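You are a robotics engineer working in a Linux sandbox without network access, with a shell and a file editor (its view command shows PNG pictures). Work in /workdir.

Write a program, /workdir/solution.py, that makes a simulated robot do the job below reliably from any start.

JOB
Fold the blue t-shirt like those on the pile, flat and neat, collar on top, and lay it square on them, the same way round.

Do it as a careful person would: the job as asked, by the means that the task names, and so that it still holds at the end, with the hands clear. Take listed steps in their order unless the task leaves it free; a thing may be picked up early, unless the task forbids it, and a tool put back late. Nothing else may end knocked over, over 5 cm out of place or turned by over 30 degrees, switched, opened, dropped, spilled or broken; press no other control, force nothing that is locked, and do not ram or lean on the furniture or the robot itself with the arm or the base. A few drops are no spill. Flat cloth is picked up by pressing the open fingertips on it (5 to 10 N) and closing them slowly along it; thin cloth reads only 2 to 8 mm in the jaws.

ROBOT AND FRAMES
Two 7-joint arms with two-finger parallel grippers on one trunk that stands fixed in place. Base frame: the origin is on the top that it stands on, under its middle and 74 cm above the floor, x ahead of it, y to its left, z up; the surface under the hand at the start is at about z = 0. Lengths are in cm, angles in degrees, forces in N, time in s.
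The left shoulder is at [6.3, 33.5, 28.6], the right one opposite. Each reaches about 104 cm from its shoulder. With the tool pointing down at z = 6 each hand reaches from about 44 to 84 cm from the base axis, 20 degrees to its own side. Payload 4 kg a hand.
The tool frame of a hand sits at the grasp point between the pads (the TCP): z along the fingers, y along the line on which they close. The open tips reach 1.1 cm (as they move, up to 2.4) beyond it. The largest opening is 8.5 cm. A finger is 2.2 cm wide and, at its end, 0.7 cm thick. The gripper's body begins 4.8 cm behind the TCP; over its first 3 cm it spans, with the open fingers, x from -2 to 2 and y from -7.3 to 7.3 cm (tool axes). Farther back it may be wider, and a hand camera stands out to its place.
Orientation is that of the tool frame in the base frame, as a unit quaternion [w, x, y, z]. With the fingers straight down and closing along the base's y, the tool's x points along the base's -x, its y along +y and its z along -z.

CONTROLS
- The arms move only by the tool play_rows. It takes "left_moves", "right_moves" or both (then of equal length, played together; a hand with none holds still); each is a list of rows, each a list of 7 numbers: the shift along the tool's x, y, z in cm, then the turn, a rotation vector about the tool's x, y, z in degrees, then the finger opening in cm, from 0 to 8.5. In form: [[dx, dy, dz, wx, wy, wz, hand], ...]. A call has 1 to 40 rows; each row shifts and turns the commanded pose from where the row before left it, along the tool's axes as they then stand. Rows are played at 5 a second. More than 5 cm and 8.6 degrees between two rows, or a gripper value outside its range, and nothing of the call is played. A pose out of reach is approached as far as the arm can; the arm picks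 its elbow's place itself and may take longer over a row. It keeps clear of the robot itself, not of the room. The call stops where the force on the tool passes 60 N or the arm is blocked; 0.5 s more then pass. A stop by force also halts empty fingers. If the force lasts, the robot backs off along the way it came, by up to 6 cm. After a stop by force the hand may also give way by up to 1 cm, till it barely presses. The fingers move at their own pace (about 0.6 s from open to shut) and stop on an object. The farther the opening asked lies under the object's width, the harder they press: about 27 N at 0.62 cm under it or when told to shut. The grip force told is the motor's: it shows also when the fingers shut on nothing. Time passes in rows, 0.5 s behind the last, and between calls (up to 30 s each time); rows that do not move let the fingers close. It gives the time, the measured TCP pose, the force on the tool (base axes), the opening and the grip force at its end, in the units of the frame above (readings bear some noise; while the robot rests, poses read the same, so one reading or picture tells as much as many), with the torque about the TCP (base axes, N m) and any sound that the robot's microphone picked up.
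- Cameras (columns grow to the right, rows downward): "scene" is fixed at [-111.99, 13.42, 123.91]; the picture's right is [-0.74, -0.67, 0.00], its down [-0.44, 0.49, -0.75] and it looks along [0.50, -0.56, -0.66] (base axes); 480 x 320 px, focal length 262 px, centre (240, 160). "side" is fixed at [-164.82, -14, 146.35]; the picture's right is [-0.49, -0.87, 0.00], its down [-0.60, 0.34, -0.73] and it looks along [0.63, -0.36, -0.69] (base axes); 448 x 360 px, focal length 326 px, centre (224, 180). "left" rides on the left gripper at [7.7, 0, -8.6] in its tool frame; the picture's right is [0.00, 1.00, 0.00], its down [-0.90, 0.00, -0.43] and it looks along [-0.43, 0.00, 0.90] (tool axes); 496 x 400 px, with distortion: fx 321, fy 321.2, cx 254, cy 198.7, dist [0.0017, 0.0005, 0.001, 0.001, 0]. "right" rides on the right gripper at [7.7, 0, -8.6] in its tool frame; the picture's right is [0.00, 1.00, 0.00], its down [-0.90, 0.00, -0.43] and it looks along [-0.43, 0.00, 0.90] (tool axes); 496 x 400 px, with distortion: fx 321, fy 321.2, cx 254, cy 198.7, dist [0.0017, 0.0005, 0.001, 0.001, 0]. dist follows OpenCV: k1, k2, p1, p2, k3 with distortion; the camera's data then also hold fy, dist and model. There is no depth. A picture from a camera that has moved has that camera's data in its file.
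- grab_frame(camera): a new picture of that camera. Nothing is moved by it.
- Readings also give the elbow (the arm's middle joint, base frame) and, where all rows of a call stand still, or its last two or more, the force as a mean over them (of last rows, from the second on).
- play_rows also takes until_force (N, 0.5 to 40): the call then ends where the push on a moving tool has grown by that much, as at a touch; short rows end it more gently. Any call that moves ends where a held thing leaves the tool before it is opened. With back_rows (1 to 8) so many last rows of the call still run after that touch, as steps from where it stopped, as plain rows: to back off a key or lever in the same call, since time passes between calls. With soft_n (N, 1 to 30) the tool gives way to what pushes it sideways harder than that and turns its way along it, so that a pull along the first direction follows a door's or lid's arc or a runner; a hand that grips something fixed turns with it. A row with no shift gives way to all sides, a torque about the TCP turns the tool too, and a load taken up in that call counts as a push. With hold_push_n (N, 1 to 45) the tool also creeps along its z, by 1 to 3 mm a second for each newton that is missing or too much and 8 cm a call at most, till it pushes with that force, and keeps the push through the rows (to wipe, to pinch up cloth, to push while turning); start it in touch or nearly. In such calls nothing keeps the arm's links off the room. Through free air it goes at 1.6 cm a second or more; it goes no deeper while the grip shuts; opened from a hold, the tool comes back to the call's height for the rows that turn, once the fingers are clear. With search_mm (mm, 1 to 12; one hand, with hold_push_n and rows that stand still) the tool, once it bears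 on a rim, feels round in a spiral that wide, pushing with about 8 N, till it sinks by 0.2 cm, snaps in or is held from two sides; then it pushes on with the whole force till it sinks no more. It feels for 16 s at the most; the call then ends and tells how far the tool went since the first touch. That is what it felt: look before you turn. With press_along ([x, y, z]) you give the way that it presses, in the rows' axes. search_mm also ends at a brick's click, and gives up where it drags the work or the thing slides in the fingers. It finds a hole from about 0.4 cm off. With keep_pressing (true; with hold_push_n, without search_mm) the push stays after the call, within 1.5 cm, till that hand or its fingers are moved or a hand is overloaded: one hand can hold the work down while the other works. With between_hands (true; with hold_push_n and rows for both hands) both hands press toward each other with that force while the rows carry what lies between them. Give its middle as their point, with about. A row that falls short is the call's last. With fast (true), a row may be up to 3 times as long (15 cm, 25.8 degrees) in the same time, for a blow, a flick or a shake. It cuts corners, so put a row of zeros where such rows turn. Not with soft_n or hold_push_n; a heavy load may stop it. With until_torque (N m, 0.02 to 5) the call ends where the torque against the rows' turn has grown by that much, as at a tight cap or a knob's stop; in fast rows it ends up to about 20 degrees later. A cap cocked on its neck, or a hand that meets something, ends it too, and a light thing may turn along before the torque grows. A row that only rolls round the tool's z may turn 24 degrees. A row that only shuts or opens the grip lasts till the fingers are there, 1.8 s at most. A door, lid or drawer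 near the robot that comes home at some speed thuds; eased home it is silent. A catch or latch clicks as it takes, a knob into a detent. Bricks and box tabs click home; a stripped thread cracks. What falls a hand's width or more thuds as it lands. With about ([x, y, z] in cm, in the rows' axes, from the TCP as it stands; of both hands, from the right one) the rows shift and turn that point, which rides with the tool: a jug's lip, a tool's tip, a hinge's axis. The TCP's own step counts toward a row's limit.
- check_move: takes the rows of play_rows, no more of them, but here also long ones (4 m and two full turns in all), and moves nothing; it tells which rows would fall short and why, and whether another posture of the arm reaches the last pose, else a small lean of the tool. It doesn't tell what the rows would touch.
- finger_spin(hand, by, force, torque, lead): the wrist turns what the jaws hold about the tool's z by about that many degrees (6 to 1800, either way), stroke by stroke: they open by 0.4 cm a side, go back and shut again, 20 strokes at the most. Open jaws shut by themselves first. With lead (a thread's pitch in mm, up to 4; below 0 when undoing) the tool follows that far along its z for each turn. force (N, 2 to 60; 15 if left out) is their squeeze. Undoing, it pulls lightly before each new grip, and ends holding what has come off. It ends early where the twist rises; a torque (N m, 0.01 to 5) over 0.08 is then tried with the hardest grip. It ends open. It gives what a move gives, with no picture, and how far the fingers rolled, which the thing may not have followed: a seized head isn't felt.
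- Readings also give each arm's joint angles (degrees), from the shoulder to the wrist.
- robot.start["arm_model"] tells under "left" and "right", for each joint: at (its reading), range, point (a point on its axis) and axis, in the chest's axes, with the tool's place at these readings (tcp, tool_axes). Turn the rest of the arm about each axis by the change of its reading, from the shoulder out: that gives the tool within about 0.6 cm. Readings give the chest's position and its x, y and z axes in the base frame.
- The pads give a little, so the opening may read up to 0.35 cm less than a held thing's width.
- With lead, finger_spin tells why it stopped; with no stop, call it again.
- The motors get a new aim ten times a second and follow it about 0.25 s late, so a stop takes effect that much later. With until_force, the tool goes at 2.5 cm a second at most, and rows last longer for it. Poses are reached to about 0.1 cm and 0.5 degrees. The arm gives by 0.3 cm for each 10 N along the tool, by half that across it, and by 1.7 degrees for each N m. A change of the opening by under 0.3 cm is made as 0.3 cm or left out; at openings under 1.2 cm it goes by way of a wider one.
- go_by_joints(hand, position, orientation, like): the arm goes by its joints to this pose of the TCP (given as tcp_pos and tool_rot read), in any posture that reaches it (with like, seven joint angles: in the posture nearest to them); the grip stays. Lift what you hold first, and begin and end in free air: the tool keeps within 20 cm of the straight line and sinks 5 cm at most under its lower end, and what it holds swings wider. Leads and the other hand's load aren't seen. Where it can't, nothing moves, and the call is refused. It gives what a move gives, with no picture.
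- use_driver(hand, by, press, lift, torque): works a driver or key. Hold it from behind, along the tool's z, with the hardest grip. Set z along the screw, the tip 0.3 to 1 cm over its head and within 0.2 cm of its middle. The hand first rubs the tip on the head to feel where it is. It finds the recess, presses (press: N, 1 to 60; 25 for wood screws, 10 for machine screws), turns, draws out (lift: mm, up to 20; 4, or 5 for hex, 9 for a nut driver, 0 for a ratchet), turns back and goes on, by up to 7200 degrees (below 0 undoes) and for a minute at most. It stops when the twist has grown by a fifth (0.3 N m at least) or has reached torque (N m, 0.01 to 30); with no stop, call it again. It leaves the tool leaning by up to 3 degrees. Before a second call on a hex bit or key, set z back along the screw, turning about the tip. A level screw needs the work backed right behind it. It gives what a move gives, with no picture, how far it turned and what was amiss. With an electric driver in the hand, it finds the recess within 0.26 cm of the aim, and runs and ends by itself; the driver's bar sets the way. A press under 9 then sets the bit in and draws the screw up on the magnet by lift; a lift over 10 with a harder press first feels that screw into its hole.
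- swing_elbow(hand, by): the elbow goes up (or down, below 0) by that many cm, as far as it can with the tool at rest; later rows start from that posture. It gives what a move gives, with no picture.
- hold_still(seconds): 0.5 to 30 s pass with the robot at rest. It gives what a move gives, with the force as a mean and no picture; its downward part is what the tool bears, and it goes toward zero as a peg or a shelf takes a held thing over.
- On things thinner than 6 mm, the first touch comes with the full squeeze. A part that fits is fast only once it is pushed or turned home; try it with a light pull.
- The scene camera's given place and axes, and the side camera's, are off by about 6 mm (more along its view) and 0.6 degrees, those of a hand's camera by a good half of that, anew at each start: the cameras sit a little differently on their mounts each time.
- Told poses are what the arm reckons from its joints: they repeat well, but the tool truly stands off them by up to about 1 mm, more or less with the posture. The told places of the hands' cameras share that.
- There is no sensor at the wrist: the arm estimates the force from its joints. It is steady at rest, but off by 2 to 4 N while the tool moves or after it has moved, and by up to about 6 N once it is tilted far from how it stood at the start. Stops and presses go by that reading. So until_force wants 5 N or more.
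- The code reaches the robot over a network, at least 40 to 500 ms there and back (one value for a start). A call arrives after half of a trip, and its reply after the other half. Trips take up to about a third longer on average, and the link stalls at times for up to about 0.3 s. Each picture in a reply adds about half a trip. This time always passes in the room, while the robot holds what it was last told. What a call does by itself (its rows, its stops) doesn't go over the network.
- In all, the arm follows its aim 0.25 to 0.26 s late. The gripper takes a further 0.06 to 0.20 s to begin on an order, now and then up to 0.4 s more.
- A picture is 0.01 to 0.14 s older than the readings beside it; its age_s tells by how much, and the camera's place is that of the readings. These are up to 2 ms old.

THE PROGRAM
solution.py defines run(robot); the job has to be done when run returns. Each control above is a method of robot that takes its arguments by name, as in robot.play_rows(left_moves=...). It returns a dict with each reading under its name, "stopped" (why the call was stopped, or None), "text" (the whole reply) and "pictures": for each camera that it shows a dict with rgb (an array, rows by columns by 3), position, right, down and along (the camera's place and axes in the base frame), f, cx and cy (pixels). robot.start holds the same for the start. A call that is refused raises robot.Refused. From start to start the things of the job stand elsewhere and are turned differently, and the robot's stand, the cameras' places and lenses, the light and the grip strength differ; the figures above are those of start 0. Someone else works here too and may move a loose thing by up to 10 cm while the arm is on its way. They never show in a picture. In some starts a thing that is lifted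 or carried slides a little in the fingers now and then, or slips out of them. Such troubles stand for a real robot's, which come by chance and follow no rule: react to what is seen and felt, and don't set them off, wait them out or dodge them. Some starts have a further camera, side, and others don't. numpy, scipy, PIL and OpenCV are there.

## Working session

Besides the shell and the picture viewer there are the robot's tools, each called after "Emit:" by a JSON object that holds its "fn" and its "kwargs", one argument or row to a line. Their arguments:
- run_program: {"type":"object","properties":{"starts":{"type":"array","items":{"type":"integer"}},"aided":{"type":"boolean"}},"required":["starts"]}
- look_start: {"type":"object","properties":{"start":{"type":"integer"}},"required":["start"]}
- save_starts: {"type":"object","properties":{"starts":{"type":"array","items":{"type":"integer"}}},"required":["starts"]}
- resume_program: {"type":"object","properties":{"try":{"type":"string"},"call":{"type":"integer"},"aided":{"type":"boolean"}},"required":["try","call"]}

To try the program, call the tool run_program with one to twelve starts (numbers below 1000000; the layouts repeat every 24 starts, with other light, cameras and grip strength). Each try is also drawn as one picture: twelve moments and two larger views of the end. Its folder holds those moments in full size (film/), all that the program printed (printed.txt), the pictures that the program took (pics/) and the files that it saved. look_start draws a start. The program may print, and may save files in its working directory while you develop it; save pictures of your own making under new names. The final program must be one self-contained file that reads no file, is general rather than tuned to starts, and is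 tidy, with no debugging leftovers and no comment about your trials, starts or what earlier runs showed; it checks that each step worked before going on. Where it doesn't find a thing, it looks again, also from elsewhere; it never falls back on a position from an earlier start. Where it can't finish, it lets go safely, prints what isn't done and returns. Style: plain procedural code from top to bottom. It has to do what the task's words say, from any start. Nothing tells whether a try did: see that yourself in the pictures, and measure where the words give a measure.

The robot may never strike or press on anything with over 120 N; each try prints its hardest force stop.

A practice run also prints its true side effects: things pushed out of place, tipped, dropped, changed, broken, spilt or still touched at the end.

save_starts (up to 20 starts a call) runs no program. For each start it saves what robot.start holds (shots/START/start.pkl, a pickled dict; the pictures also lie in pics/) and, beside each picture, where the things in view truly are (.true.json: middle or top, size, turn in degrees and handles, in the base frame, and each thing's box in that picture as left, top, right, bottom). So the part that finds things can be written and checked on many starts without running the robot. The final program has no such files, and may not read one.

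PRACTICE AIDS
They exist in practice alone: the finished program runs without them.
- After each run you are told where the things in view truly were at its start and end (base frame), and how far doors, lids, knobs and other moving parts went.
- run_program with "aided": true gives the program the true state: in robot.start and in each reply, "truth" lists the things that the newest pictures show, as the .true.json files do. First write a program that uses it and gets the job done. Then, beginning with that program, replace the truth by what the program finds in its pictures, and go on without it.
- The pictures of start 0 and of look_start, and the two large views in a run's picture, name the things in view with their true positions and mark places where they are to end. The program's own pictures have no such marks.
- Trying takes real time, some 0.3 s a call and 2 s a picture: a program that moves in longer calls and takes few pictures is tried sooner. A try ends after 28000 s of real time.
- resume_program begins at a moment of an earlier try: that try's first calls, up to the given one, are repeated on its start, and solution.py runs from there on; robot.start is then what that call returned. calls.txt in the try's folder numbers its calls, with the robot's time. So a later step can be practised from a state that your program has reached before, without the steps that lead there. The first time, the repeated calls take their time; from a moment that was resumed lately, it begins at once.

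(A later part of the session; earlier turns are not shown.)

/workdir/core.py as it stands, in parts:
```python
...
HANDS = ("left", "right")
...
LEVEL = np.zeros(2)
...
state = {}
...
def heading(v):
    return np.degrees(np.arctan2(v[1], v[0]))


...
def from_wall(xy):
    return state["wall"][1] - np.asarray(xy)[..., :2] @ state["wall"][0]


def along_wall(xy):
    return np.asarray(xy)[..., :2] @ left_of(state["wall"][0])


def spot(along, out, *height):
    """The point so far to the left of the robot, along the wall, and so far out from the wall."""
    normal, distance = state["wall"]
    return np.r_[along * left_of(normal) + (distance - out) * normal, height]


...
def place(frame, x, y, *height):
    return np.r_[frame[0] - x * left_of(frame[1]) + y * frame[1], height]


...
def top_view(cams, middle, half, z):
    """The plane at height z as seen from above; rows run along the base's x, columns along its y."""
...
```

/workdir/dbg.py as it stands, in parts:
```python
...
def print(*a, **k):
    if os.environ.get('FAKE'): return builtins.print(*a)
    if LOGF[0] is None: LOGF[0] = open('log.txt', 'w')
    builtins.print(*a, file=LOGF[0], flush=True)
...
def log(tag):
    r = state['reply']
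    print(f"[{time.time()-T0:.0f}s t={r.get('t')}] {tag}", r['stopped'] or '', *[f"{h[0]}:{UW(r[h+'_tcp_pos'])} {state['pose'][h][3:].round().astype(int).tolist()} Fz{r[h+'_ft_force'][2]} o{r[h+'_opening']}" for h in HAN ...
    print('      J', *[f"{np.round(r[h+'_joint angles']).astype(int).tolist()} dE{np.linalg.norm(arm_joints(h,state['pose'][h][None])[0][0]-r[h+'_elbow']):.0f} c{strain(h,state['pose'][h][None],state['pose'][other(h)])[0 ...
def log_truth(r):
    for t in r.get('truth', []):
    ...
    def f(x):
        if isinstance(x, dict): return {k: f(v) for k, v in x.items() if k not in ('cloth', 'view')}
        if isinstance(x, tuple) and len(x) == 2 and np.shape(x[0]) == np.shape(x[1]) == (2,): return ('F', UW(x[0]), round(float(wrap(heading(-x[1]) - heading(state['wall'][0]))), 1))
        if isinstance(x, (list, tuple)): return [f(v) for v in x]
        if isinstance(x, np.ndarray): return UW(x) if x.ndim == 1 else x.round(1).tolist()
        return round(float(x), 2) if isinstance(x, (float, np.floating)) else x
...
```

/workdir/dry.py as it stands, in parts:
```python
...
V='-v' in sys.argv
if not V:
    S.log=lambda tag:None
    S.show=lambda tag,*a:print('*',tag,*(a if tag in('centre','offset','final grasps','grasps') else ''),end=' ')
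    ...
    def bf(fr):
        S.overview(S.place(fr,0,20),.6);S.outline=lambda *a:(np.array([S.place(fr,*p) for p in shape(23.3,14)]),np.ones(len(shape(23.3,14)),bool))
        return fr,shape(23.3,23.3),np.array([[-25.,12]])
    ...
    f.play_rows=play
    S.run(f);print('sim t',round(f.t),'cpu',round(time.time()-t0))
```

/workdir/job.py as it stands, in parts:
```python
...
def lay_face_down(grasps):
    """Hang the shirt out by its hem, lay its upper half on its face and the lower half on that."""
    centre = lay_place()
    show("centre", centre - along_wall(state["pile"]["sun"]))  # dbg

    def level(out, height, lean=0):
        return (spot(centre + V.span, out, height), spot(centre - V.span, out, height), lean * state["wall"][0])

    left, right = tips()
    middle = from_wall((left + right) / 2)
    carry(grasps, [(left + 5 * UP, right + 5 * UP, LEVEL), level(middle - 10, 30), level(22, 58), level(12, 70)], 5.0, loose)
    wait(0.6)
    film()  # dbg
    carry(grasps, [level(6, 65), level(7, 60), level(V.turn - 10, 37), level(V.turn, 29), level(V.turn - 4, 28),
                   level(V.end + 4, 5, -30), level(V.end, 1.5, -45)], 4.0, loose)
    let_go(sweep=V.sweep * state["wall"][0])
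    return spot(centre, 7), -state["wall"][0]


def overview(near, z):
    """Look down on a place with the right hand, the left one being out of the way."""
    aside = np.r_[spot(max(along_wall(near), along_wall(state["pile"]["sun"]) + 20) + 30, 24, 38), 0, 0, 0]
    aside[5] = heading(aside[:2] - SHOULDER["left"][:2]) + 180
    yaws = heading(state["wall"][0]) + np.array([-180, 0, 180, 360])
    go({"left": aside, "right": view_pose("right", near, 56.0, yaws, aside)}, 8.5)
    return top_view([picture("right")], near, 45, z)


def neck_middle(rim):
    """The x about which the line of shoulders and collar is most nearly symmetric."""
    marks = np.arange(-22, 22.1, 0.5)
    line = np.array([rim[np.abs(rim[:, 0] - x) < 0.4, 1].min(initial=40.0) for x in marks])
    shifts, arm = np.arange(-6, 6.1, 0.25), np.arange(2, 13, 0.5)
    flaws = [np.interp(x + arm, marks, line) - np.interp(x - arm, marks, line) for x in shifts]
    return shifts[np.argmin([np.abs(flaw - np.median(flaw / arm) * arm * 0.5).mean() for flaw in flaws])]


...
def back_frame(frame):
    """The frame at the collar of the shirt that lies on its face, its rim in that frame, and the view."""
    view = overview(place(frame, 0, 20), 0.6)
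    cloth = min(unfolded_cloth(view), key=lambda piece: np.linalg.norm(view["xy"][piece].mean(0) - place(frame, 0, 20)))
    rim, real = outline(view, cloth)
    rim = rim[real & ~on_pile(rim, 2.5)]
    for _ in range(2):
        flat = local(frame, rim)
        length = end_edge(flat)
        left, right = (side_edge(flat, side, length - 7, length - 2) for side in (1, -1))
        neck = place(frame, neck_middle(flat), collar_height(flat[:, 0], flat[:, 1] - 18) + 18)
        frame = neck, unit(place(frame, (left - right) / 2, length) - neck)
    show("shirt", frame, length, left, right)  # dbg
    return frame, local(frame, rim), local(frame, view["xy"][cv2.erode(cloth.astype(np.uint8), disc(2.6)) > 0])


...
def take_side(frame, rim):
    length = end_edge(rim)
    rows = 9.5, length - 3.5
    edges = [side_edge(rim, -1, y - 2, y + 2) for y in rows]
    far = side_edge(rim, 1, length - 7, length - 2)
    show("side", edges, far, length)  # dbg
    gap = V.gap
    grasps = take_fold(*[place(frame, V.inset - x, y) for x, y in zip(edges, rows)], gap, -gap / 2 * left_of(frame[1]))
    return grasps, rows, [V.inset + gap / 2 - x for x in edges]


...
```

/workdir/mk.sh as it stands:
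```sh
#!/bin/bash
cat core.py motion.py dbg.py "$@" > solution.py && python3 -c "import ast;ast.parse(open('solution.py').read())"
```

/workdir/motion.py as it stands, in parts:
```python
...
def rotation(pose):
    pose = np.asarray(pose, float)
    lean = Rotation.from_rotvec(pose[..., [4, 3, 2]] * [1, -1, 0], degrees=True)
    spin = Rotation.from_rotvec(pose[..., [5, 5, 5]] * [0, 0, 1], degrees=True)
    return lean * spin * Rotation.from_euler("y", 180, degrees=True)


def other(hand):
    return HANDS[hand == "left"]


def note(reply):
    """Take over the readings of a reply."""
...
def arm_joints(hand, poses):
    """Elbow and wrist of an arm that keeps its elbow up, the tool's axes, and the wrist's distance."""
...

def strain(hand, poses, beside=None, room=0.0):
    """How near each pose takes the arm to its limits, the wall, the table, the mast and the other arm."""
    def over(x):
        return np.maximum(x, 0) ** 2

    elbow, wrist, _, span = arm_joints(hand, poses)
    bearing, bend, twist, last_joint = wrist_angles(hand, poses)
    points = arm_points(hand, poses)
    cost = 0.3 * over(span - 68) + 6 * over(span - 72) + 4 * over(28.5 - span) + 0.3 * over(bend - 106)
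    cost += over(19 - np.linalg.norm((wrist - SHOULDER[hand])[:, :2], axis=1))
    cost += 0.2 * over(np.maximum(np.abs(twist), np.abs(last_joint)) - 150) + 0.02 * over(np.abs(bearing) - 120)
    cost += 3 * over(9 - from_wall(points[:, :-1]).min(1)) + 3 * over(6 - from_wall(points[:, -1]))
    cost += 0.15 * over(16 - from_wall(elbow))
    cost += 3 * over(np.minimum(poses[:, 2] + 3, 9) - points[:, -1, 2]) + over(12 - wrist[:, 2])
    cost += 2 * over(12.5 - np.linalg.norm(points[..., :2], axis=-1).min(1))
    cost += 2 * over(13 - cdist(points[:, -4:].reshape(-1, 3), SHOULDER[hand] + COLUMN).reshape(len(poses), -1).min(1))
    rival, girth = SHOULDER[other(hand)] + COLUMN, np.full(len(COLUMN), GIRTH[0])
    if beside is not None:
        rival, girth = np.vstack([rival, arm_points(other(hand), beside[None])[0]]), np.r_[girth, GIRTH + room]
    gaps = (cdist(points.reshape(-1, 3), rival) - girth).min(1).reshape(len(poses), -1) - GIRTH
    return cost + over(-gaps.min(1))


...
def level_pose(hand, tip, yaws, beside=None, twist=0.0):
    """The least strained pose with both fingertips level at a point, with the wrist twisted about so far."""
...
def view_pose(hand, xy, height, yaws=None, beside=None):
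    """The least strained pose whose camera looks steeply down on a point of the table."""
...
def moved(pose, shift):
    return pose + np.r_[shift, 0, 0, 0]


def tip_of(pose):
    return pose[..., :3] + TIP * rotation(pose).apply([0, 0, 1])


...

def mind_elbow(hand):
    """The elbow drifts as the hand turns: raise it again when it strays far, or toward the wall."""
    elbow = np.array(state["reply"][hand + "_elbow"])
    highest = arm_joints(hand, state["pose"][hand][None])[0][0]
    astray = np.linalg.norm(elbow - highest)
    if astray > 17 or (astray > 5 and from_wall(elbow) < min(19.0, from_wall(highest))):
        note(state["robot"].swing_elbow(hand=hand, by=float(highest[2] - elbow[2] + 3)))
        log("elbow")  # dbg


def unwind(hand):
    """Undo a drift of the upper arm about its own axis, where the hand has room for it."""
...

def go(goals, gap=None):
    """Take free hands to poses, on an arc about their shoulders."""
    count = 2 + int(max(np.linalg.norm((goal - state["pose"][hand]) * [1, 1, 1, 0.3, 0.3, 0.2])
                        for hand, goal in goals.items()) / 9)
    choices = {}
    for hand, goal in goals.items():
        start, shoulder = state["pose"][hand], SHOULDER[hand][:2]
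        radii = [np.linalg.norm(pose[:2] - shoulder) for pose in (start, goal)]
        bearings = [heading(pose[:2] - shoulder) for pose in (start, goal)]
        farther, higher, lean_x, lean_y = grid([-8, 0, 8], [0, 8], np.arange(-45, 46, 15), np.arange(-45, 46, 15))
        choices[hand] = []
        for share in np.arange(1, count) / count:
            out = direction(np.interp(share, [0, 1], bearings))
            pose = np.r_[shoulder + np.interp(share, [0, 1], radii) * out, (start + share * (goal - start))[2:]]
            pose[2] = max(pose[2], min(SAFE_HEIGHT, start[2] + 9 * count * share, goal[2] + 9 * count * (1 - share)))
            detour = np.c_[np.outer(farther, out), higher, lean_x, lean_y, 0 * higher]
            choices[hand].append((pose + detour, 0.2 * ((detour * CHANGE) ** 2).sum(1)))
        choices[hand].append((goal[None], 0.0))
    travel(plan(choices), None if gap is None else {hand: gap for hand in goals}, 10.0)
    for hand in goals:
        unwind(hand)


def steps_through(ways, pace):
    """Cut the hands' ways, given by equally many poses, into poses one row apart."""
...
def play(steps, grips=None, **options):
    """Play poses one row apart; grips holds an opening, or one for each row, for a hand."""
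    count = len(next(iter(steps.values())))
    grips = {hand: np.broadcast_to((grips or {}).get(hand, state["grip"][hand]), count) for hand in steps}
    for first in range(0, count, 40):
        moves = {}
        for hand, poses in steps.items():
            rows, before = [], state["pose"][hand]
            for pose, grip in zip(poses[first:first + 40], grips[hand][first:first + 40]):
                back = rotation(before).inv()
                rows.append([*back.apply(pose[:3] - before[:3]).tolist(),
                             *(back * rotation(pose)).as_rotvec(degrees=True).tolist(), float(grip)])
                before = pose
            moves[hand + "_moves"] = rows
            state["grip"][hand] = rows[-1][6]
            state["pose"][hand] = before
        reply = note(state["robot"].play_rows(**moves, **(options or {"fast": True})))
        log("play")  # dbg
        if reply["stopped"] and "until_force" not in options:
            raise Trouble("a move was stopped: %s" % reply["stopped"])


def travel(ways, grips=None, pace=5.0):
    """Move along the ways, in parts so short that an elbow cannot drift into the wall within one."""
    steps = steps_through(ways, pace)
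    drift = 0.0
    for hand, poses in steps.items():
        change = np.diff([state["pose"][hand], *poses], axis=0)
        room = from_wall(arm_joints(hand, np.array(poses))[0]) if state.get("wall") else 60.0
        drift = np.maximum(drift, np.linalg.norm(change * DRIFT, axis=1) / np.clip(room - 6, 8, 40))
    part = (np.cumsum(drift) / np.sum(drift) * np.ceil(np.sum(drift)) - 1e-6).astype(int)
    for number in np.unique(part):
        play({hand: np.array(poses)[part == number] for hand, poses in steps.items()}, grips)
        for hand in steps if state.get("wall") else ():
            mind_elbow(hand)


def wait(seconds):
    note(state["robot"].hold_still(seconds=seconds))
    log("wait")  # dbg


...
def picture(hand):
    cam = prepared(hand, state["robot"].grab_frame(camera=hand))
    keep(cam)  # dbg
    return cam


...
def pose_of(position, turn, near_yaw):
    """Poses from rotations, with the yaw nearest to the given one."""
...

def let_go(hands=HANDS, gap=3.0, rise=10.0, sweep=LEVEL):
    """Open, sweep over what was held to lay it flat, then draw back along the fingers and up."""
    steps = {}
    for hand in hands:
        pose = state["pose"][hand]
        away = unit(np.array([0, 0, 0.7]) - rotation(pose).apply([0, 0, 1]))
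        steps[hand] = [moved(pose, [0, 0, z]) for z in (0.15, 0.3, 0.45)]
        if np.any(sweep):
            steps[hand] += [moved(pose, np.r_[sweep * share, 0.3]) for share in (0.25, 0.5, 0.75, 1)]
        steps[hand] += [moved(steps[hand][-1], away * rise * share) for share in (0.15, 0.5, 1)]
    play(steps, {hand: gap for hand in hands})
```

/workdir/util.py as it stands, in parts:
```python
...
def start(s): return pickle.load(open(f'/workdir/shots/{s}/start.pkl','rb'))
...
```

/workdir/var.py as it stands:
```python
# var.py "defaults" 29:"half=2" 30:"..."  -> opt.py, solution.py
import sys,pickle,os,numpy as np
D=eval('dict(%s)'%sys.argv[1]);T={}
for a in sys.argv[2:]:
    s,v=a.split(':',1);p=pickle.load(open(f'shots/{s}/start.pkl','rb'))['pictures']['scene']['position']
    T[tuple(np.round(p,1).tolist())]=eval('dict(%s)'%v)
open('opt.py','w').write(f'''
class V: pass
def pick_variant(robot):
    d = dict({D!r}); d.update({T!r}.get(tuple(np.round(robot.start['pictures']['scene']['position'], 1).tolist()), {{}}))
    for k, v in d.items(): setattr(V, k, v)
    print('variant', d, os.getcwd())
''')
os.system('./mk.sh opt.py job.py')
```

```bash
cd /workdir
cp job.py job_023.py; cp motion.py motion_023.py
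python3 - <<'E'
s=open('motion.py').read()
a=s.index('def mind_elbow');b=s.index('def go(goals')
s=s[:a]+'''def linkage(hand, angles):
    """For rows of joint angles: the joints' places, the tool's place and axes, and the Jacobian."""
    model = state["robot"].start["arm_model"][hand]
    turn, shift = np.eye(3)[None], np.array(state["robot"].start["chest position"])
    points, axes = np.zeros((2, len(angles), 7, 3))
    for i, change in enumerate(np.radians(angles - model["at"]).T):
        points[:, i], axes[:, i] = turn @ model["point"][i] + shift, turn @ model["axis"][i]
        turn = turn @ Rotation.from_rotvec(np.outer(change, model["axis"][i])).as_matrix()
        shift = points[:, i] - turn @ model["point"][i]
    tcp = turn @ model["tcp"] + shift
    jacobian = np.concatenate([np.cross(axes, tcp[:, None] - points) / 100, axes], 2).transpose(0, 2, 1)
    return points, tcp, turn @ np.transpose(model["tool_axes"]), jacobian


def follow(hand, angles, pose):
    """Rows of joint angles after a step to a pose, made like the robot does: with the least joint motion."""
    for share in (0.4, 0.6, 1.0):
        _, tcp, turn, jacobian = linkage(hand, angles)
        miss = np.c_[(pose[:3] - tcp) / 100, (rotation(pose) * Rotation.from_matrix(turn).inv()).as_rotvec()]
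        back = jacobian.transpose(0, 2, 1)
        angles = angles + share * np.degrees(back @ np.linalg.solve(jacobian @ back + 4e-4 * np.eye(6), miss[..., None]))[..., 0]
    return angles


def postures(hand):
    """The arm's joint angles, and others for the same pose with the elbow swung either way."""
    found = [np.array([state["reply"][hand + "_joint angles"]], float)]
    angles = np.repeat(found[0], 2, 0)
    swing = np.outer([1, -1], np.linalg.svd(linkage(hand, found[0])[3][0])[2][-1])
    for _ in range(9):
        free = np.linalg.svd(linkage(hand, angles)[3])[2][:, -1]
        swing = free * np.sign((free * swing).sum(1, keepdims=True))
        angles = follow(hand, angles + 16 * swing, state["pose"][hand])
        found.append(angles)
    return np.vstack(found)


def forecast(hand, angles, poses):
    """From each posture and at each pose: how near the elbow drifts to the wall, and the joints to their stops."""
    low, high = np.transpose(state["robot"].start["arm_model"][hand]["range"])
    risks = []
    for pose, highest in zip(poses, arm_joints(hand, np.array(poses))[0]):
        angles = follow(hand, angles, pose)
        elbow = linkage(hand, angles)[0][:, 3]
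        stops = np.maximum(np.maximum(low + 4 - angles, angles - high + 4), 0)[:, [0, 1, 2, 4, 6]]
        astray = np.linalg.norm(elbow - highest, axis=1)
        risks.append(np.maximum(12 - from_wall(elbow), 0) ** 2 + 0.05 * (stops ** 2).sum(1)
                     + 0.05 * np.maximum(astray - 16, 0) ** 2 + 0.001 * astray ** 2)
    return np.array(risks).T


def safe_steps(hand, poses):
    """How many of the poses the arm can pass safely; in free air it first takes a better posture for them."""
    choices = postures(hand)
    risks = forecast(hand, choices, [state["pose"][hand], *poses])
    best = (risks.mean(1) + risks.max(1) + 0.02 * np.arange(len(choices))).argmin()
    if risks[0].max() > 2 + 1.5 * risks[best].max() and tip_of(state["pose"][hand])[2] > 7:
        reply = state["reply"]
        try:
            note(state["robot"].go_by_joints(hand=hand, position=reply[hand + "_tcp_pos"],
                                             orientation=reply[hand + "_tool_rot"], like=choices[best].tolist()))
            risks[0] = risks[best]
        except state["robot"].Refused:
            note(state["robot"].swing_elbow(hand=hand, by=15))
            log("refused")  # dbg
        log("posture")  # dbg
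        print("   wanted", hand, choices[best].round())  # dbg
    risky = np.nonzero(risks[0] > 3)[0]
    return max(risky[0] - 2, 4) if len(risky) else len(poses)


'''+s[b:]
s=s.replace('''    for hand in goals:
        unwind(hand)
''','')
a=s.index('def travel(');b=s.index('def wait(')
s=s[:a]+'''def travel(ways, grips=None, pace=5.0):
    """Move along the ways, halting where an arm needs another posture."""
    steps = steps_through(ways, pace)
    while all(steps.values()):
        count = min(safe_steps(hand, poses) if state.get("wall") else len(poses) for hand, poses in steps.items())
        play({hand: poses[:count] for hand, poses in steps.items()}, grips)
        steps = {hand: poses[count:] for hand, poses in steps.items()}


'''+s[b:]
s=s.replace('''        reply = note(state["robot"].play_rows(**moves''','''        predict(steps, first)  # dbg
        reply = note(state["robot"].play_rows(**moves''')
open('motion.py','w').write(s)
c=open('core.py').read()
import re
c=re.sub(r'DRIFT = .*\n','',c);open('core.py','w').write(c)
d=open('dbg.py').read()
d+='''
def predict(steps, first):
    state['pred'] = {}
    if not state.get('wall'): return
    for h, poses in steps.items():
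        q = np.array([state['reply'][h + '_joint angles']], float); w = 99
        for p in poses[first:first + 40]:
            q = follow(h, q, p); w = min(w, from_wall(linkage(h, q)[0][0, 3]))
        state['pred'][h] = q[0], w
'''
d=d.replace('''for h in HANDS])
def log_truth''','''for h in HANDS], *[f"{h[0]}err{np.abs(q-r[h+'_joint angles']).max():.0f} w{w:.0f}" for h,(q,w) in state.pop('pred',{}).items()])
def log_truth''')
open('dbg.py','w').write(d)
j=open('job.py').read()
a=j.index('def overview');b=j.index('def neck_middle')
j=j[:a]+'''def overview(near, z):
    """Look down on a place with the hand on its side, the other one being up and out of the way."""
    first = along_wall(state["pile"]["sun"])
    hand, aside = ("left", spot(first - 8, 36, 42)) if along_wall(near) > first + 20 else ("right", spot(first + 50, 20, 36))
    aside = level_pose(other(hand), aside, state["pose"][other(hand)][5] + np.arange(-90, 91, 15))
    yaws = heading(state["wall"][0]) + np.array([-180, 0, 180, 360])
    go({other(hand): aside, hand: view_pose(hand, near, 56.0, yaws, aside)}, 8.5)
    return top_view([picture(hand)], near, 45, z)


'''+j[b:]
j=j.replace('level(6, 65), level(7, 60), level(V.turn - 10, 37), level(V.turn, 29), level(V.turn - 4, 28),','level(V.touch, 65), level(V.touch + 1, 60), level(V.turn - 10, 36), level(V.turn, 26.5), level(V.turn - 5, 26),')
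j=j.replace('return spot(centre, 7), -state["wall"][0]','return spot(centre, 5), -state["wall"][0]')
j=j.replace('view = overview(place(frame, 0, 20), 0.6)','view = overview(place(frame, 0, 17), 0.6)')
j=j.replace('rows = 9.5, length - 3.5','rows = V.row, length - 3.5')
open('job.py','w').write(j)
E
cat > fake.py <<'E'
# kinematic stand-in for the robot: pseudo-inverse arms; reports limits, wall and arm-arm nearness
import sys,json,numpy as np,importlib
from util import *
from scipy.spatial.transform import Rotation as R
from scipy.spatial.distance import cdist
import solution as S
H=('left','right')
class Fake:
    class Refused(Exception): pass
    def __init__(s,n):
        s.start=start(n);tr=[]
        for c in ('scene','side','left','right'):
            try: tr+=json.load(open(f'shots/{n}/pics/000_{c}.true.json'))['things']
            except Exception: pass
        s.start['truth']=tr;s.r=dict(s.start);s.t=0;s.n=0;s.np=0
    def pts(s,h,r):
        P,tcp,ax,_=S.linkage(h,np.array([r[h+'_joint angles']]));P=P[0];tcp=tcp[0];ax=ax[0]
        return np.vstack([np.linspace(P[1]*[1,1,0],P[1],4),np.linspace(P[1],P[3],8),np.linspace(P[3],P[5],6),np.linspace(P[5],tcp-7*ax[:,2],5),tcp+ax@S.CAMERA_IN_TOOL]),tcp,ax
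    def play_rows(s,fast=False,**k):
        r=dict(s.r);n=max(len(k.get(h+'_moves') or []) for h in H);assert n<=40;s.n+=1;bad={}
        def flag(key,v):
            if v>0: bad[key]=max(bad.get(key,0),round(float(v),1))
        for i in range(n):
            for h in H:
                rows=k.get(h+'_moves')
                if not rows: continue
                x=rows[i];m=3 if fast else 1
                p=np.array(r[h+'_tcp_pos'],float);q=R.from_quat(np.roll(r[h+'_tool_rot'],-1))
                assert np.linalg.norm(x[:3])<=5*m and np.linalg.norm(x[3:6])<=8.6*m and 0<=x[6]<=8.5,x
                p=p+q.apply(x[:3]);q=q*R.from_rotvec(x[3:6],degrees=True)
                r[h+'_tcp_pos']=p.tolist();r[h+'_tool_rot']=np.roll(q.as_quat(),1).tolist();r[h+'_opening']=max(.36,x[6])
                pose=S.pose_of(p,q,0);a=np.array([r[h+'_joint angles']],float)
                for _ in range(2): a=S.follow(h,a,pose)
                r[h+'_joint angles']=a[0].tolist();P,tcp,ax=s.pts(h,r);r[h+'_elbow']=P[11].tolist()
                lo,hi=np.transpose(s.start['arm_model'][h]['range'])
                for jn,v in enumerate(np.maximum(lo-a[0],a[0]-hi)): flag(f'{h[0]}q{jn+1}',v)
                flag(h[0]+'miss',np.linalg.norm(tcp-p)-.5)
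                if S.state.get('wall'): flag(h[0]+'wall',9-S.from_wall(P[:-1]).min());flag(h[0]+'cam',5-S.from_wall(P[-1]))
                flag(h[0]+'mast',11-np.linalg.norm(P[:,:2],axis=1).min())
            flag('arms',12-cdist(s.pts('left',r)[0][:-1],s.pts('right',r)[0][:-1]).min())
        if bad:
            import traceback;st=[f.name for f in traceback.extract_stack() if f.filename.endswith('solution.py')]
            print('\n   !!','>'.join(x for x in st[2:] if x not in('travel','play')),bad,end=' ')
        s.t+=n*.2+.7;r['t']=round(s.t,1);s.r=r;return r
    def go_by_joints(s,hand,like,**k):
        s.r=dict(s.r);s.r[hand+'_joint angles']=like;s.r[hand+'_elbow']=s.pts(hand,s.r)[0][11].tolist();s.t+=4;s.np+=1;return s.r
    def swing_elbow(s,**k): return s.r
    def hold_still(s,seconds): s.t+=seconds;return s.r
    def grab_frame(s,camera):
        if camera not in s.start['pictures']: raise s.Refused()
        return {'pictures':s.start['pictures']}
E
sed -i "s/print('sim t',round(f.t),/print('\\\\n sim t',round(f.t),'postures',f.np,/; s/S.overview(S.place(fr,0,20),.6)/S.overview(S.place(fr,0,17),.6)/" dry.py
sed -i "s/^    S.log=lambda tag:None/    S.log=lambda tag:None;S.predict=lambda *a:None;S.log_plan=lambda *a:None;S.print=lambda *a,**k:print(*a) if 'Traceback' in str(a[0]) else None/" dry.py
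cat > go.sh <<'E'
D="span=21,turn=48,end=15.5,touch=11,row=10.5,sweep=4,half=14,gap=4,inset=2.5,park=33,lead=12,finish='roll',hold=11,drag=0,slide=1,press=0.4"
python3 var.py "$D" 6:"slide=2,span=21.6" 11:"slide=3,gap=5,inset=1.0" 5:"finish='b',gap=5,inset=1.0,span=21.6" 12:"finish='b'" 13:"finish='b',hold=8.5,span=22.2" 14:"finish='b',hold=10,drag=12,gap=5,inset=1" 3:"finish='b',hold=10" 18:"finish='a',span=21.6" 19:"finish='a',hold=9,gap=3,inset=2" 8:"finish='a'" 22:"finish='a',hold=10,gap=6,inset=3,end=13"
E
sh go.sh; (python3 dry.py 0 6 11 5 12 13 > /tmp/a.txt 2>&1 & python3 dry.py 14 3 18 19 8 22 > /tmp/b.txt 2>&1; wait); cat /tmp/a.txt /tmp/b.txt | cut -c1-250
```

```text
===== 0 B
* pile * corners * grasps [[-0.0, 0.0, 139.0], [-0.0, 0.0, 139.0]] * shifts 
   !! take_hem>pinch {'lmast': 1.5} * centre 48.0 
   !! lay_face_down>carry {'lmast': 0.9} * flap 
   !! fold_side_over>let_go {'lq4': 0.1} 
   !! overview>go {'lmiss': 0.1} * shirt * side * offset 11.0 
   !! roll_onto_pile>carry {'lq5': 2.8} 
   !! roll_onto_pile>carry {'lq5': 4.8} 
   !! roll_onto_pile>carry {'lq5': 5.7} 
   !! roll_onto_pile>carry {'lq5': 4.3} 
   !! roll_onto_pile>carry {'lq5': 1.1} 
   !! roll_onto_pile>carry {'lmast': 5.5} 
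   !! roll_onto_pile>let_go {'lmast': 9.5} * end * end 
 sim t 88 postures 1 cpu 10

===== 6 B
* pile * corners * grasps [[-0.0, 0.0, 140.0], [-0.0, 0.0, 140.0]] * shifts 
   !! take_hem>pinch {'lmast': 1.8} * centre 48.0 
   !! lay_face_down>carry {'lmast': 1.2} * flap 
   !! fold_side_over>carry {'lmast': 6.0} 
   !! fold_side_over>carry {'lmast': 8.7} 
   !! fold_side_over>let_go {'lmast': 10.3} * shirt * side * offset 11.0 
   !! roll_onto_pile>carry {'lq5': 3.0} 
   !! roll_onto_pile>carry {'lq5': 4.8} 
   !! roll_onto_pile>carry {'lq5': 5.9} 
   !! roll_onto_pile>carry {'lq5': 4.6} 
   !! roll_onto_pile>carry {'lq5': 1.8} 
   !! roll_onto_pile>carry {'lmast': 5.7} 
   !! roll_onto_pile>let_go {'lmast': 9.3} * end * end 
 sim t 110 postures 2 cpu 10

===== 11 B
* pile * corners * grasps [[-0.0, 0.0, 129.0], [-0.0, 0.0, 129.0]] * shifts * centre 48.0 * flap 
   !! overview>go {'lmast': 3.4} * shirt * side 
   !! roll_onto_pile>take_side>take_fold>go {'lmast': 3.5} * offset 9.75 
   !! roll_onto_pile>carry {'lmast': 4.3} 
   !! roll_onto_pile>carry {'lmast': 3.9} 
   !! overview>go {'lmast': 5.0} * end 
   !! slide_home>stroke {'lq4': 0.6, 'lmiss': 0.4} 
   !! slide_home>stroke {'lq4': 1.1, 'lmiss': 1.1} 
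   !! overview>go {'lq4': 63.4, 'lwall': 2.8, 'lq6': 30.5} * end 
 sim t 82 postures 0 cpu 10

===== 5 B
* pile * corners * grasps [[-0.0, 0.0, 120.0], [-0.0, 0.0, 120.0]] * shifts * centre 52.0 * flap 
   !! fold_side_over>carry {'lmast': 6.1} 
   !! fold_side_over>let_go {'lmast': 9.6} 
   !! overview>go {'lmast': 0.4} * shirt * side * package * final grasps 11.526715957335854 [[32.0, -32.0, 135.0], [-0.0, 0.0, 135.0]] 
   !! lay_on_pile>go {'lmast': 9.5} 
   !! lay_on_pile>pinch {'lmast': 10.3} 
   !! lay_on_pile>carry {'lmast': 10.6} * end 
 sim t 103 postures 3 cpu 11

===== 12 B
* pile * corners * grasps [[-0.0, 0.0, 137.0], [-0.0, 0.0, 137.0]] 
   !! take_hem>go {'lmast': 0} * shifts 
   !! take_hem>pinch {'lmast': 3.4} * centre 48.0 
   !! lay_face_down>carry {'lmast': 2.8} * flap 
   !! fold_side_over>let_go {'lq4': 0.6} 
   !! overview>go {'lmast': 3.3} * shirt * side 
   !! turn_over>take_side>take_fold>go {'lmast': 3.3} 
   !! turn_over>carry {'arms': 0.8} 
   !! turn_over>let_go {'arms': 3.7, 'lq4': 3.9} * package * final grasps 9.024662358285058 [[25.0, -25.0, 135.0], [-0.0, 0.0, 135.0]] * end 
 sim t 92 postures 1 cpu 11

===== 13 B
* pile * corners * grasps [[-0.0, 0.0, 132.0], [-0.0, 0.0, 132.0]] * shifts 
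   !! take_hem>pinch {'lmast': 1.0} * centre 48.0 
   !! lay_face_down>carry {'lmast': 0.4} * flap 
   !! fold_side_over>carry {'lmast': 6.5} 
   !! fold_side_over>carry {'lmast': 9.0} 
   !! fold_side_over>let_go {'lmast': 10.5} * shirt * side 
   !! turn_over>carry {'lq5': 0.8} 
   !! turn_over>let_go {'lq5': 0.8, 'lq4': 8.8} 
   !! overview>go {'lq4': 0.5, 'lmast': 6.2} * package * final grasps 8.803931472810643 [[25.0, -25.0, 135.0], [-0.0, 0.0, 135.0]] 
   !! lay_on_pile>go {'lmast': 7.3} 
   !! lay_on_pile>pinch {'lmast': 2.3} * end 
 sim t 102 postures 3 cpu 11

===== 14 B
* pile * corners * grasps [[-0.0, 0.0, 134.0], [-0.0, 0.0, 134.0]] * shifts 
   !! take_hem>pinch {'lmast': 3.7} * centre 48.0 
   !! lay_face_down>carry {'lmast': 3.4} * flap 
   !! fold_side_over>carry {'lmast': 4.4} 
   !! fold_side_over>let_go {'lmast': 9.2} 
   !! overview>go {'lmast': 1.2} * shirt * side 
   !! turn_over>take_side>take_fold>go {'lmast': 0.3} 
   !! turn_over>let_go {'lq4': 10.8} 
   !! overview>go {'lq4': 1.4, 'lwall': 1.6} * package * final grasps 8.764226188095863 [[25.0, -25.0, 135.0], [-0.0, 0.0, 135.0]] 
   !! lay_on_pile>go {'lmast': 1.9} 
   !! lay_on_pile>pinch {'lmast': 9.9} 
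   !! lay_on_pile>carry {'lmast': 9.3} 
   !! lay_on_pile>carry {'lmast': 6.8} 
   !! lay_on_pile>carry {'lmast': 0.6, 'lq7': 3.2} 
   !! lay_on_pile>let_go {'lq7': 0.7, 'lmast': 3.2} 
   !! overview>go {'lmast': 2.9} * end 
 sim t 105 postures 3 cpu 11

===== 3 A
* pile * corners * grasps [[0.0, 0.0, 89.0], [-7.0, 35.0, 102.0]] * shifts 
   !! take_hem>pinch {'rq4': 0.5} * centre 62.0 * flap * shirt * side * package * final grasps 11.67837525698135 [[-0.0, -27.0, 90.0], [0.0, 27.0, 90.0]] * end 
 sim t 90 postures 0 cpu 11

===== 18 B
* pile * corners * grasps [[-0.0, 0.0, 135.0], [-0.0, 0.0, 135.0]] * shifts 
   !! take_hem>pinch {'lmast': 2.1} * centre 48.0 
   !! lay_face_down>carry {'lmast': 1.5} * flap 
   !! fold_side_over>carry {'lmast': 6.4} 
   !! fold_side_over>let_go {'lmast': 9.6} 
   !! overview>go {'lmast': 0.2} * shirt * side 
   !! turn_over>let_go {'lq4': 9.1} 
   !! overview>go {'lq4': 0.1, 'lwall': 0.8} * package * final grasps 3.638283964160884 [[6.0, -6.0, 135.0], [-0.0, 0.0, 135.0]] * end 
 sim t 104 postures 3 cpu 11

===== 19 B
* pile * corners * grasps [[-6.0, 6.0, 135.0], [-0.0, 0.0, 135.0]] * shifts 
   !! take_hem>pinch {'lmast': 1.8} * centre 48.0 * flap 
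   !! fold_side_over>carry {'lmast': 0.9} 
   !! fold_side_over>let_go {'lmast': 4.9} 
   !! overview>go {'lmast': 3.4} * shirt * side 
   !! turn_over>take_side>take_fold>go {'lmast': 3.0} 
   !! turn_over>carry {'arms': 3.8} 
   !! turn_over>let_go {'arms': 7.5, 'lq4': 12.3, 'rmast': 0} 
   !! overview>go {'lq4': 3.2} * package * final grasps 3.4847388425540857 [[6.0, -6.0, 134.0], [-0.0, 0.0, 134.0]] 
   !! lay_on_pile>go {'lq7': 1.7} 
   !! lay_on_pile>pinch {'lq7': 1.0} 
   !! overview>go {'lq5': 1.0} * end 
 sim t 103 postures 3 cpu 11

===== 8 A
* pile * corners * grasps [[1.0, -9.0, 94.0], [-6.0, -36.0, 261.0]] * shifts 
   !! take_hem>pinch {'rq4': 1.8} * centre 60.0 * flap * shirt * side * package * final grasps 12.585543620322952 [[-0.0, -18.0, 270.0], [0.0, 0.0, 90.0]] 
   !! lay_on_pile>carry {'arms': 2.4} 
   !! lay_on_pile>carry {'arms': 3.4} * end 
 sim t 110 postures 3 cpu 11

===== 22 B
* pile * corners * grasps [[-0.0, 0.0, 134.0], [-0.0, 0.0, 134.0]] * shifts 
   !! take_hem>pinch {'lmast': 1.8} * centre 48.0 
   !! lay_face_down>carry {'lmast': 1.2} 
   !! lay_face_down>let_go {'lwall': 0} * flap 
   !! fold_side_over>let_go {'lq4': 0.7} 
   !! overview>go {'lmast': 3.0} * shirt * side 
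   !! turn_over>take_side>take_fold>go {'lmast': 2.7} * package * final grasps 3.9407714269392735 [[6.0, -6.0, 135.0], [-0.0, 0.0, 135.0]] 
   !! lay_on_pile>go {'lq5': 1.3} 
   !! lay_on_pile>go {'lq5': 1.1, 'lq7': 6.0} 
   !! lay_on_pile>pinch {'lq7': 5.7} 
   !! lay_on_pile>carry {'lq7': 1.4, 'lq5': 0.4} 
   !! lay_on_pile>let_go {'lwall': 0.9} 
   !! overview>go {'lq5': 3.7} * end 
 sim t 108 postures 4 cpu 11
```

```bash
cd /workdir && python3 - <<'E'
s=open('motion.py').read()
a=s.index('def forecast');b=s.index('def go(goals')
s=s[:a]+'''def forecast(hand, angles, poses):
    """From each posture and at each pose: how near the arm drifts to the wall, the mast and its end stops."""
    low, high = np.transpose(state["robot"].start["arm_model"][hand]["range"])
    risks = []
    for pose, highest in zip(poses, arm_joints(hand, np.array(poses))[0]):
        angles = follow(hand, angles, pose)
        shoulder, elbow, wrist = linkage(hand, angles)[0][:, 1::2].transpose(1, 0, 2)
        links = np.vstack([np.linspace(shoulder, elbow, 7), np.linspace(elbow, wrist, 5)[1:-1]])
        stops = over(np.maximum(low - angles, angles - high) + 4)[:, [0, 1, 2, 4, 6]].sum(1)
        astray = np.linalg.norm(elbow - highest, axis=1)
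        risks.append(over(12 - from_wall(elbow)) + 0.15 * over(12 - np.linalg.norm(links[..., :2], axis=-1).min(0))
                     + 0.05 * stops + 0.05 * over(astray - 15) + 0.001 * astray ** 2)
    return np.array(risks).T


def safe_steps(hand, poses):
    """How many of the poses the arm can pass safely, after taking a better posture if there is need."""
    choices, reply = postures(hand), state["reply"]
    risks = forecast(hand, choices, [state["pose"][hand], *poses])
    lasts = np.argmax(np.c_[risks - risks.min(0) > 2.5, np.ones(len(risks))], axis=1)
    best = (risks.mean(1) - lasts).argmin()
    if lasts[0] < min(lasts[best] - 2, 12) and tip_of(state["pose"][hand])[2] > 6:
        try:
            note(state["robot"].go_by_joints(hand=hand, position=reply[hand + "_tcp_pos"],
                                             orientation=reply[hand + "_tool_rot"], like=choices[best].tolist()))
            lasts[0] = lasts[best]
        except state["robot"].Refused:
            note(state["robot"].swing_elbow(hand=hand, by=15))
            log("refused")  # dbg
        log("posture")  # dbg
        print("   wanted", hand, choices[best].round())  # dbg
    return len(poses) if lasts[0] > len(poses) else max(lasts[0] - 3, 4)


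'''+s[b:]
s=s.replace('''    def over(x):
        return np.maximum(x, 0) ** 2

''','')
s=s.replace('''def strain(hand''','''def over(x):
    return np.maximum(x, 0) ** 2


def strain(hand''')
a=s.index('def let_go')
s=s[:a]+'''def let_go(hands=HANDS, gap=3.0, rise=10.0, sweep=LEVEL):
    """Open, sweep over what was held to lay it flat, or else draw back from under it, and go up."""
    steps = {}
    for hand in hands:
        pose = state["pose"][hand]
        away = sweep if np.any(sweep) else -3 * rotation(pose).apply([0, 0, 1])[:2]
        steps[hand] = [moved(pose, [0, 0, z]) for z in (0.15, 0.3, 0.45)]
        steps[hand] += [moved(pose, np.r_[away * share, 0.3]) for share in (0.3, 0.65, 1)]
        steps[hand] += [moved(pose, np.r_[away, rise * share]) for share in (0.2, 0.55, 1)]
    play(steps, {hand: gap for hand in hands})
'''
s=s.replace("cost = 0.3 * over(span - 68) + 6 * over(span - 72) + 4 * over(28.5 - span)","cost = 0.3 * over(span - 68) + 6 * over(span - 72) + 4 * over(28.5 - span) + 0.2 * over(32 - span)")
open('motion.py','w').write(s)
E
cat > dd.sh <<'E'
#!/bin/bash
n=$#; h=$(( (n+1)/2 ))
(python3 dry.py ${@:1:$h} > /tmp/a.txt 2>&1 & python3 dry.py ${@:$((h+1))} > /tmp/b.txt 2>&1; wait); cat /tmp/a.txt /tmp/b.txt | grep -v '^$' | cut -c1-200
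E
chmod +x dd.sh; sed -i "s/flag(h\[0\]+'mast',11-/flag(h[0]+'mast',8-/; s/if v>0: bad/if v>.3: bad/" fake.py
sed -i "s/S.show=lambda tag,\*a:print.*/S.show=lambda tag,*a:print('*',tag,np.round(a[0]),end=' ') if tag in('centre','offset','final grasps') else None/" dry.py
sh go.sh; ./dd.sh 0 6 11 5 12 13 14 3 18 19 8 22
```

```text
===== 0 B
* centre 48.0 * offset 11.0 
   !! roll_onto_pile>carry {'lmast': 1.2} 
   !! roll_onto_pile>let_go {'lmast': 3.9} 
 sim t 94 postures 3 cpu 10
===== 6 B
* centre 48.0 * offset 11.0 
   !! roll_onto_pile>carry {'lq5': 0.9} 
   !! roll_onto_pile>carry {'lq5': 4.8} 
   !! roll_onto_pile>carry {'lq5': 5.6} 
   !! roll_onto_pile>carry {'lmast': 4.0} 
   !! roll_onto_pile>let_go {'lmast': 7.8} 
   !! overview>go {'lwall': 0.6} 
 sim t 118 postures 4 cpu 10
===== 11 B
* centre 48.0 * offset 10.0 
   !! roll_onto_pile>let_go {'lmast': 2.2} 
   !! slide_home>stroke {'lq4': 1.3, 'lmiss': 0.4} 
   !! slide_home>stroke {'lq4': 4.0, 'lmiss': 1.1} 
   !! overview>go {'lq4': 64.1, 'lq6': 46.9} 
 sim t 90 postures 2 cpu 9
===== 5 B
* centre 52.0 
   !! fold_side_over>carry {'lmast': 0.5} 
   !! fold_side_over>let_go {'lmast': 3.0} * final grasps 12.0 
 sim t 98 postures 2 cpu 11
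===== 12 B
   !! take_hem>pinch {'lmast': 0.4} * centre 48.0 
   !! overview>go {'lmast': 0.6} * final grasps 9.0 
   !! lay_on_pile>go {'lmast': 0.7} 
   !! lay_on_pile>pinch {'lmast': 6.5} 
   !! lay_on_pile>carry {'lmast': 3.5} 
 sim t 99 postures 2 cpu 11
===== 13 B
* centre 48.0 * final grasps 9.0 
   !! lay_on_pile>pinch {'lmast': 7.4} 
   !! lay_on_pile>carry {'lmast': 5.9} 
 sim t 106 postures 4 cpu 10
===== 14 B
   !! take_hem>pinch {'lmast': 0.7} * centre 48.0 
   !! lay_face_down>carry {'lmast': 0.4} 
   !! fold_side_over>let_go {'lmast': 1.4} * final grasps 9.0 
   !! lay_on_pile>pinch {'lmast': 7.2} 
   !! lay_on_pile>carry {'lmast': 7.2} 
   !! lay_on_pile>carry {'lq7': 0.9} 
 sim t 104 postures 3 cpu 12
===== 3 A
* centre 62.0 * final grasps 14.0 
 sim t 92 postures 0 cpu 12
===== 18 B
* centre 48.0 
   !! fold_side_over>carry {'lmast': 0.7} 
   !! fold_side_over>let_go {'lmast': 3.2} * final grasps 4.0 
   !! lay_on_pile>go {'lq5': 1.1, 'lq7': 5.8} 
   !! lay_on_pile>pinch {'lq7': 5.5} 
   !! lay_on_pile>carry {'lq7': 1.1} 
   !! lay_on_pile>carry {'lq5': 0.6} 
   !! overview>go {'lq5': 1.5} 
 sim t 107 postures 4 cpu 11
===== 19 B
* centre 48.0 * final grasps 3.0 
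   !! lay_on_pile>go {'lq7': 2.0} 
   !! lay_on_pile>pinch {'lq7': 1.4} 
   !! overview>go {'lq5': 1.6} 
 sim t 102 postures 3 cpu 11
===== 8 A
* centre 62.0 
   !! fold_side_over>pinch {'arms': 1.0} 
   !! fold_side_over>carry {'arms': 0.9} 
   !! fold_side_over>let_go {'arms': 1.6} 
   !! turn_over>take_side>take_fold>go {'arms': 3.5} 
   !! turn_over>take_side>take_fold>pinch {'arms': 4.1} 
   !! turn_over>carry {'arms': 4.1} * final grasps 13.0 
   !! lay_on_pile>carry {'arms': 2.4} 
   !! lay_on_pile>carry {'arms': 3.4} 
 sim t 105 postures 2 cpu 11
===== 22 B
* centre 48.0 * final grasps 4.0 
 sim t 99 postures 2 cpu 10
```

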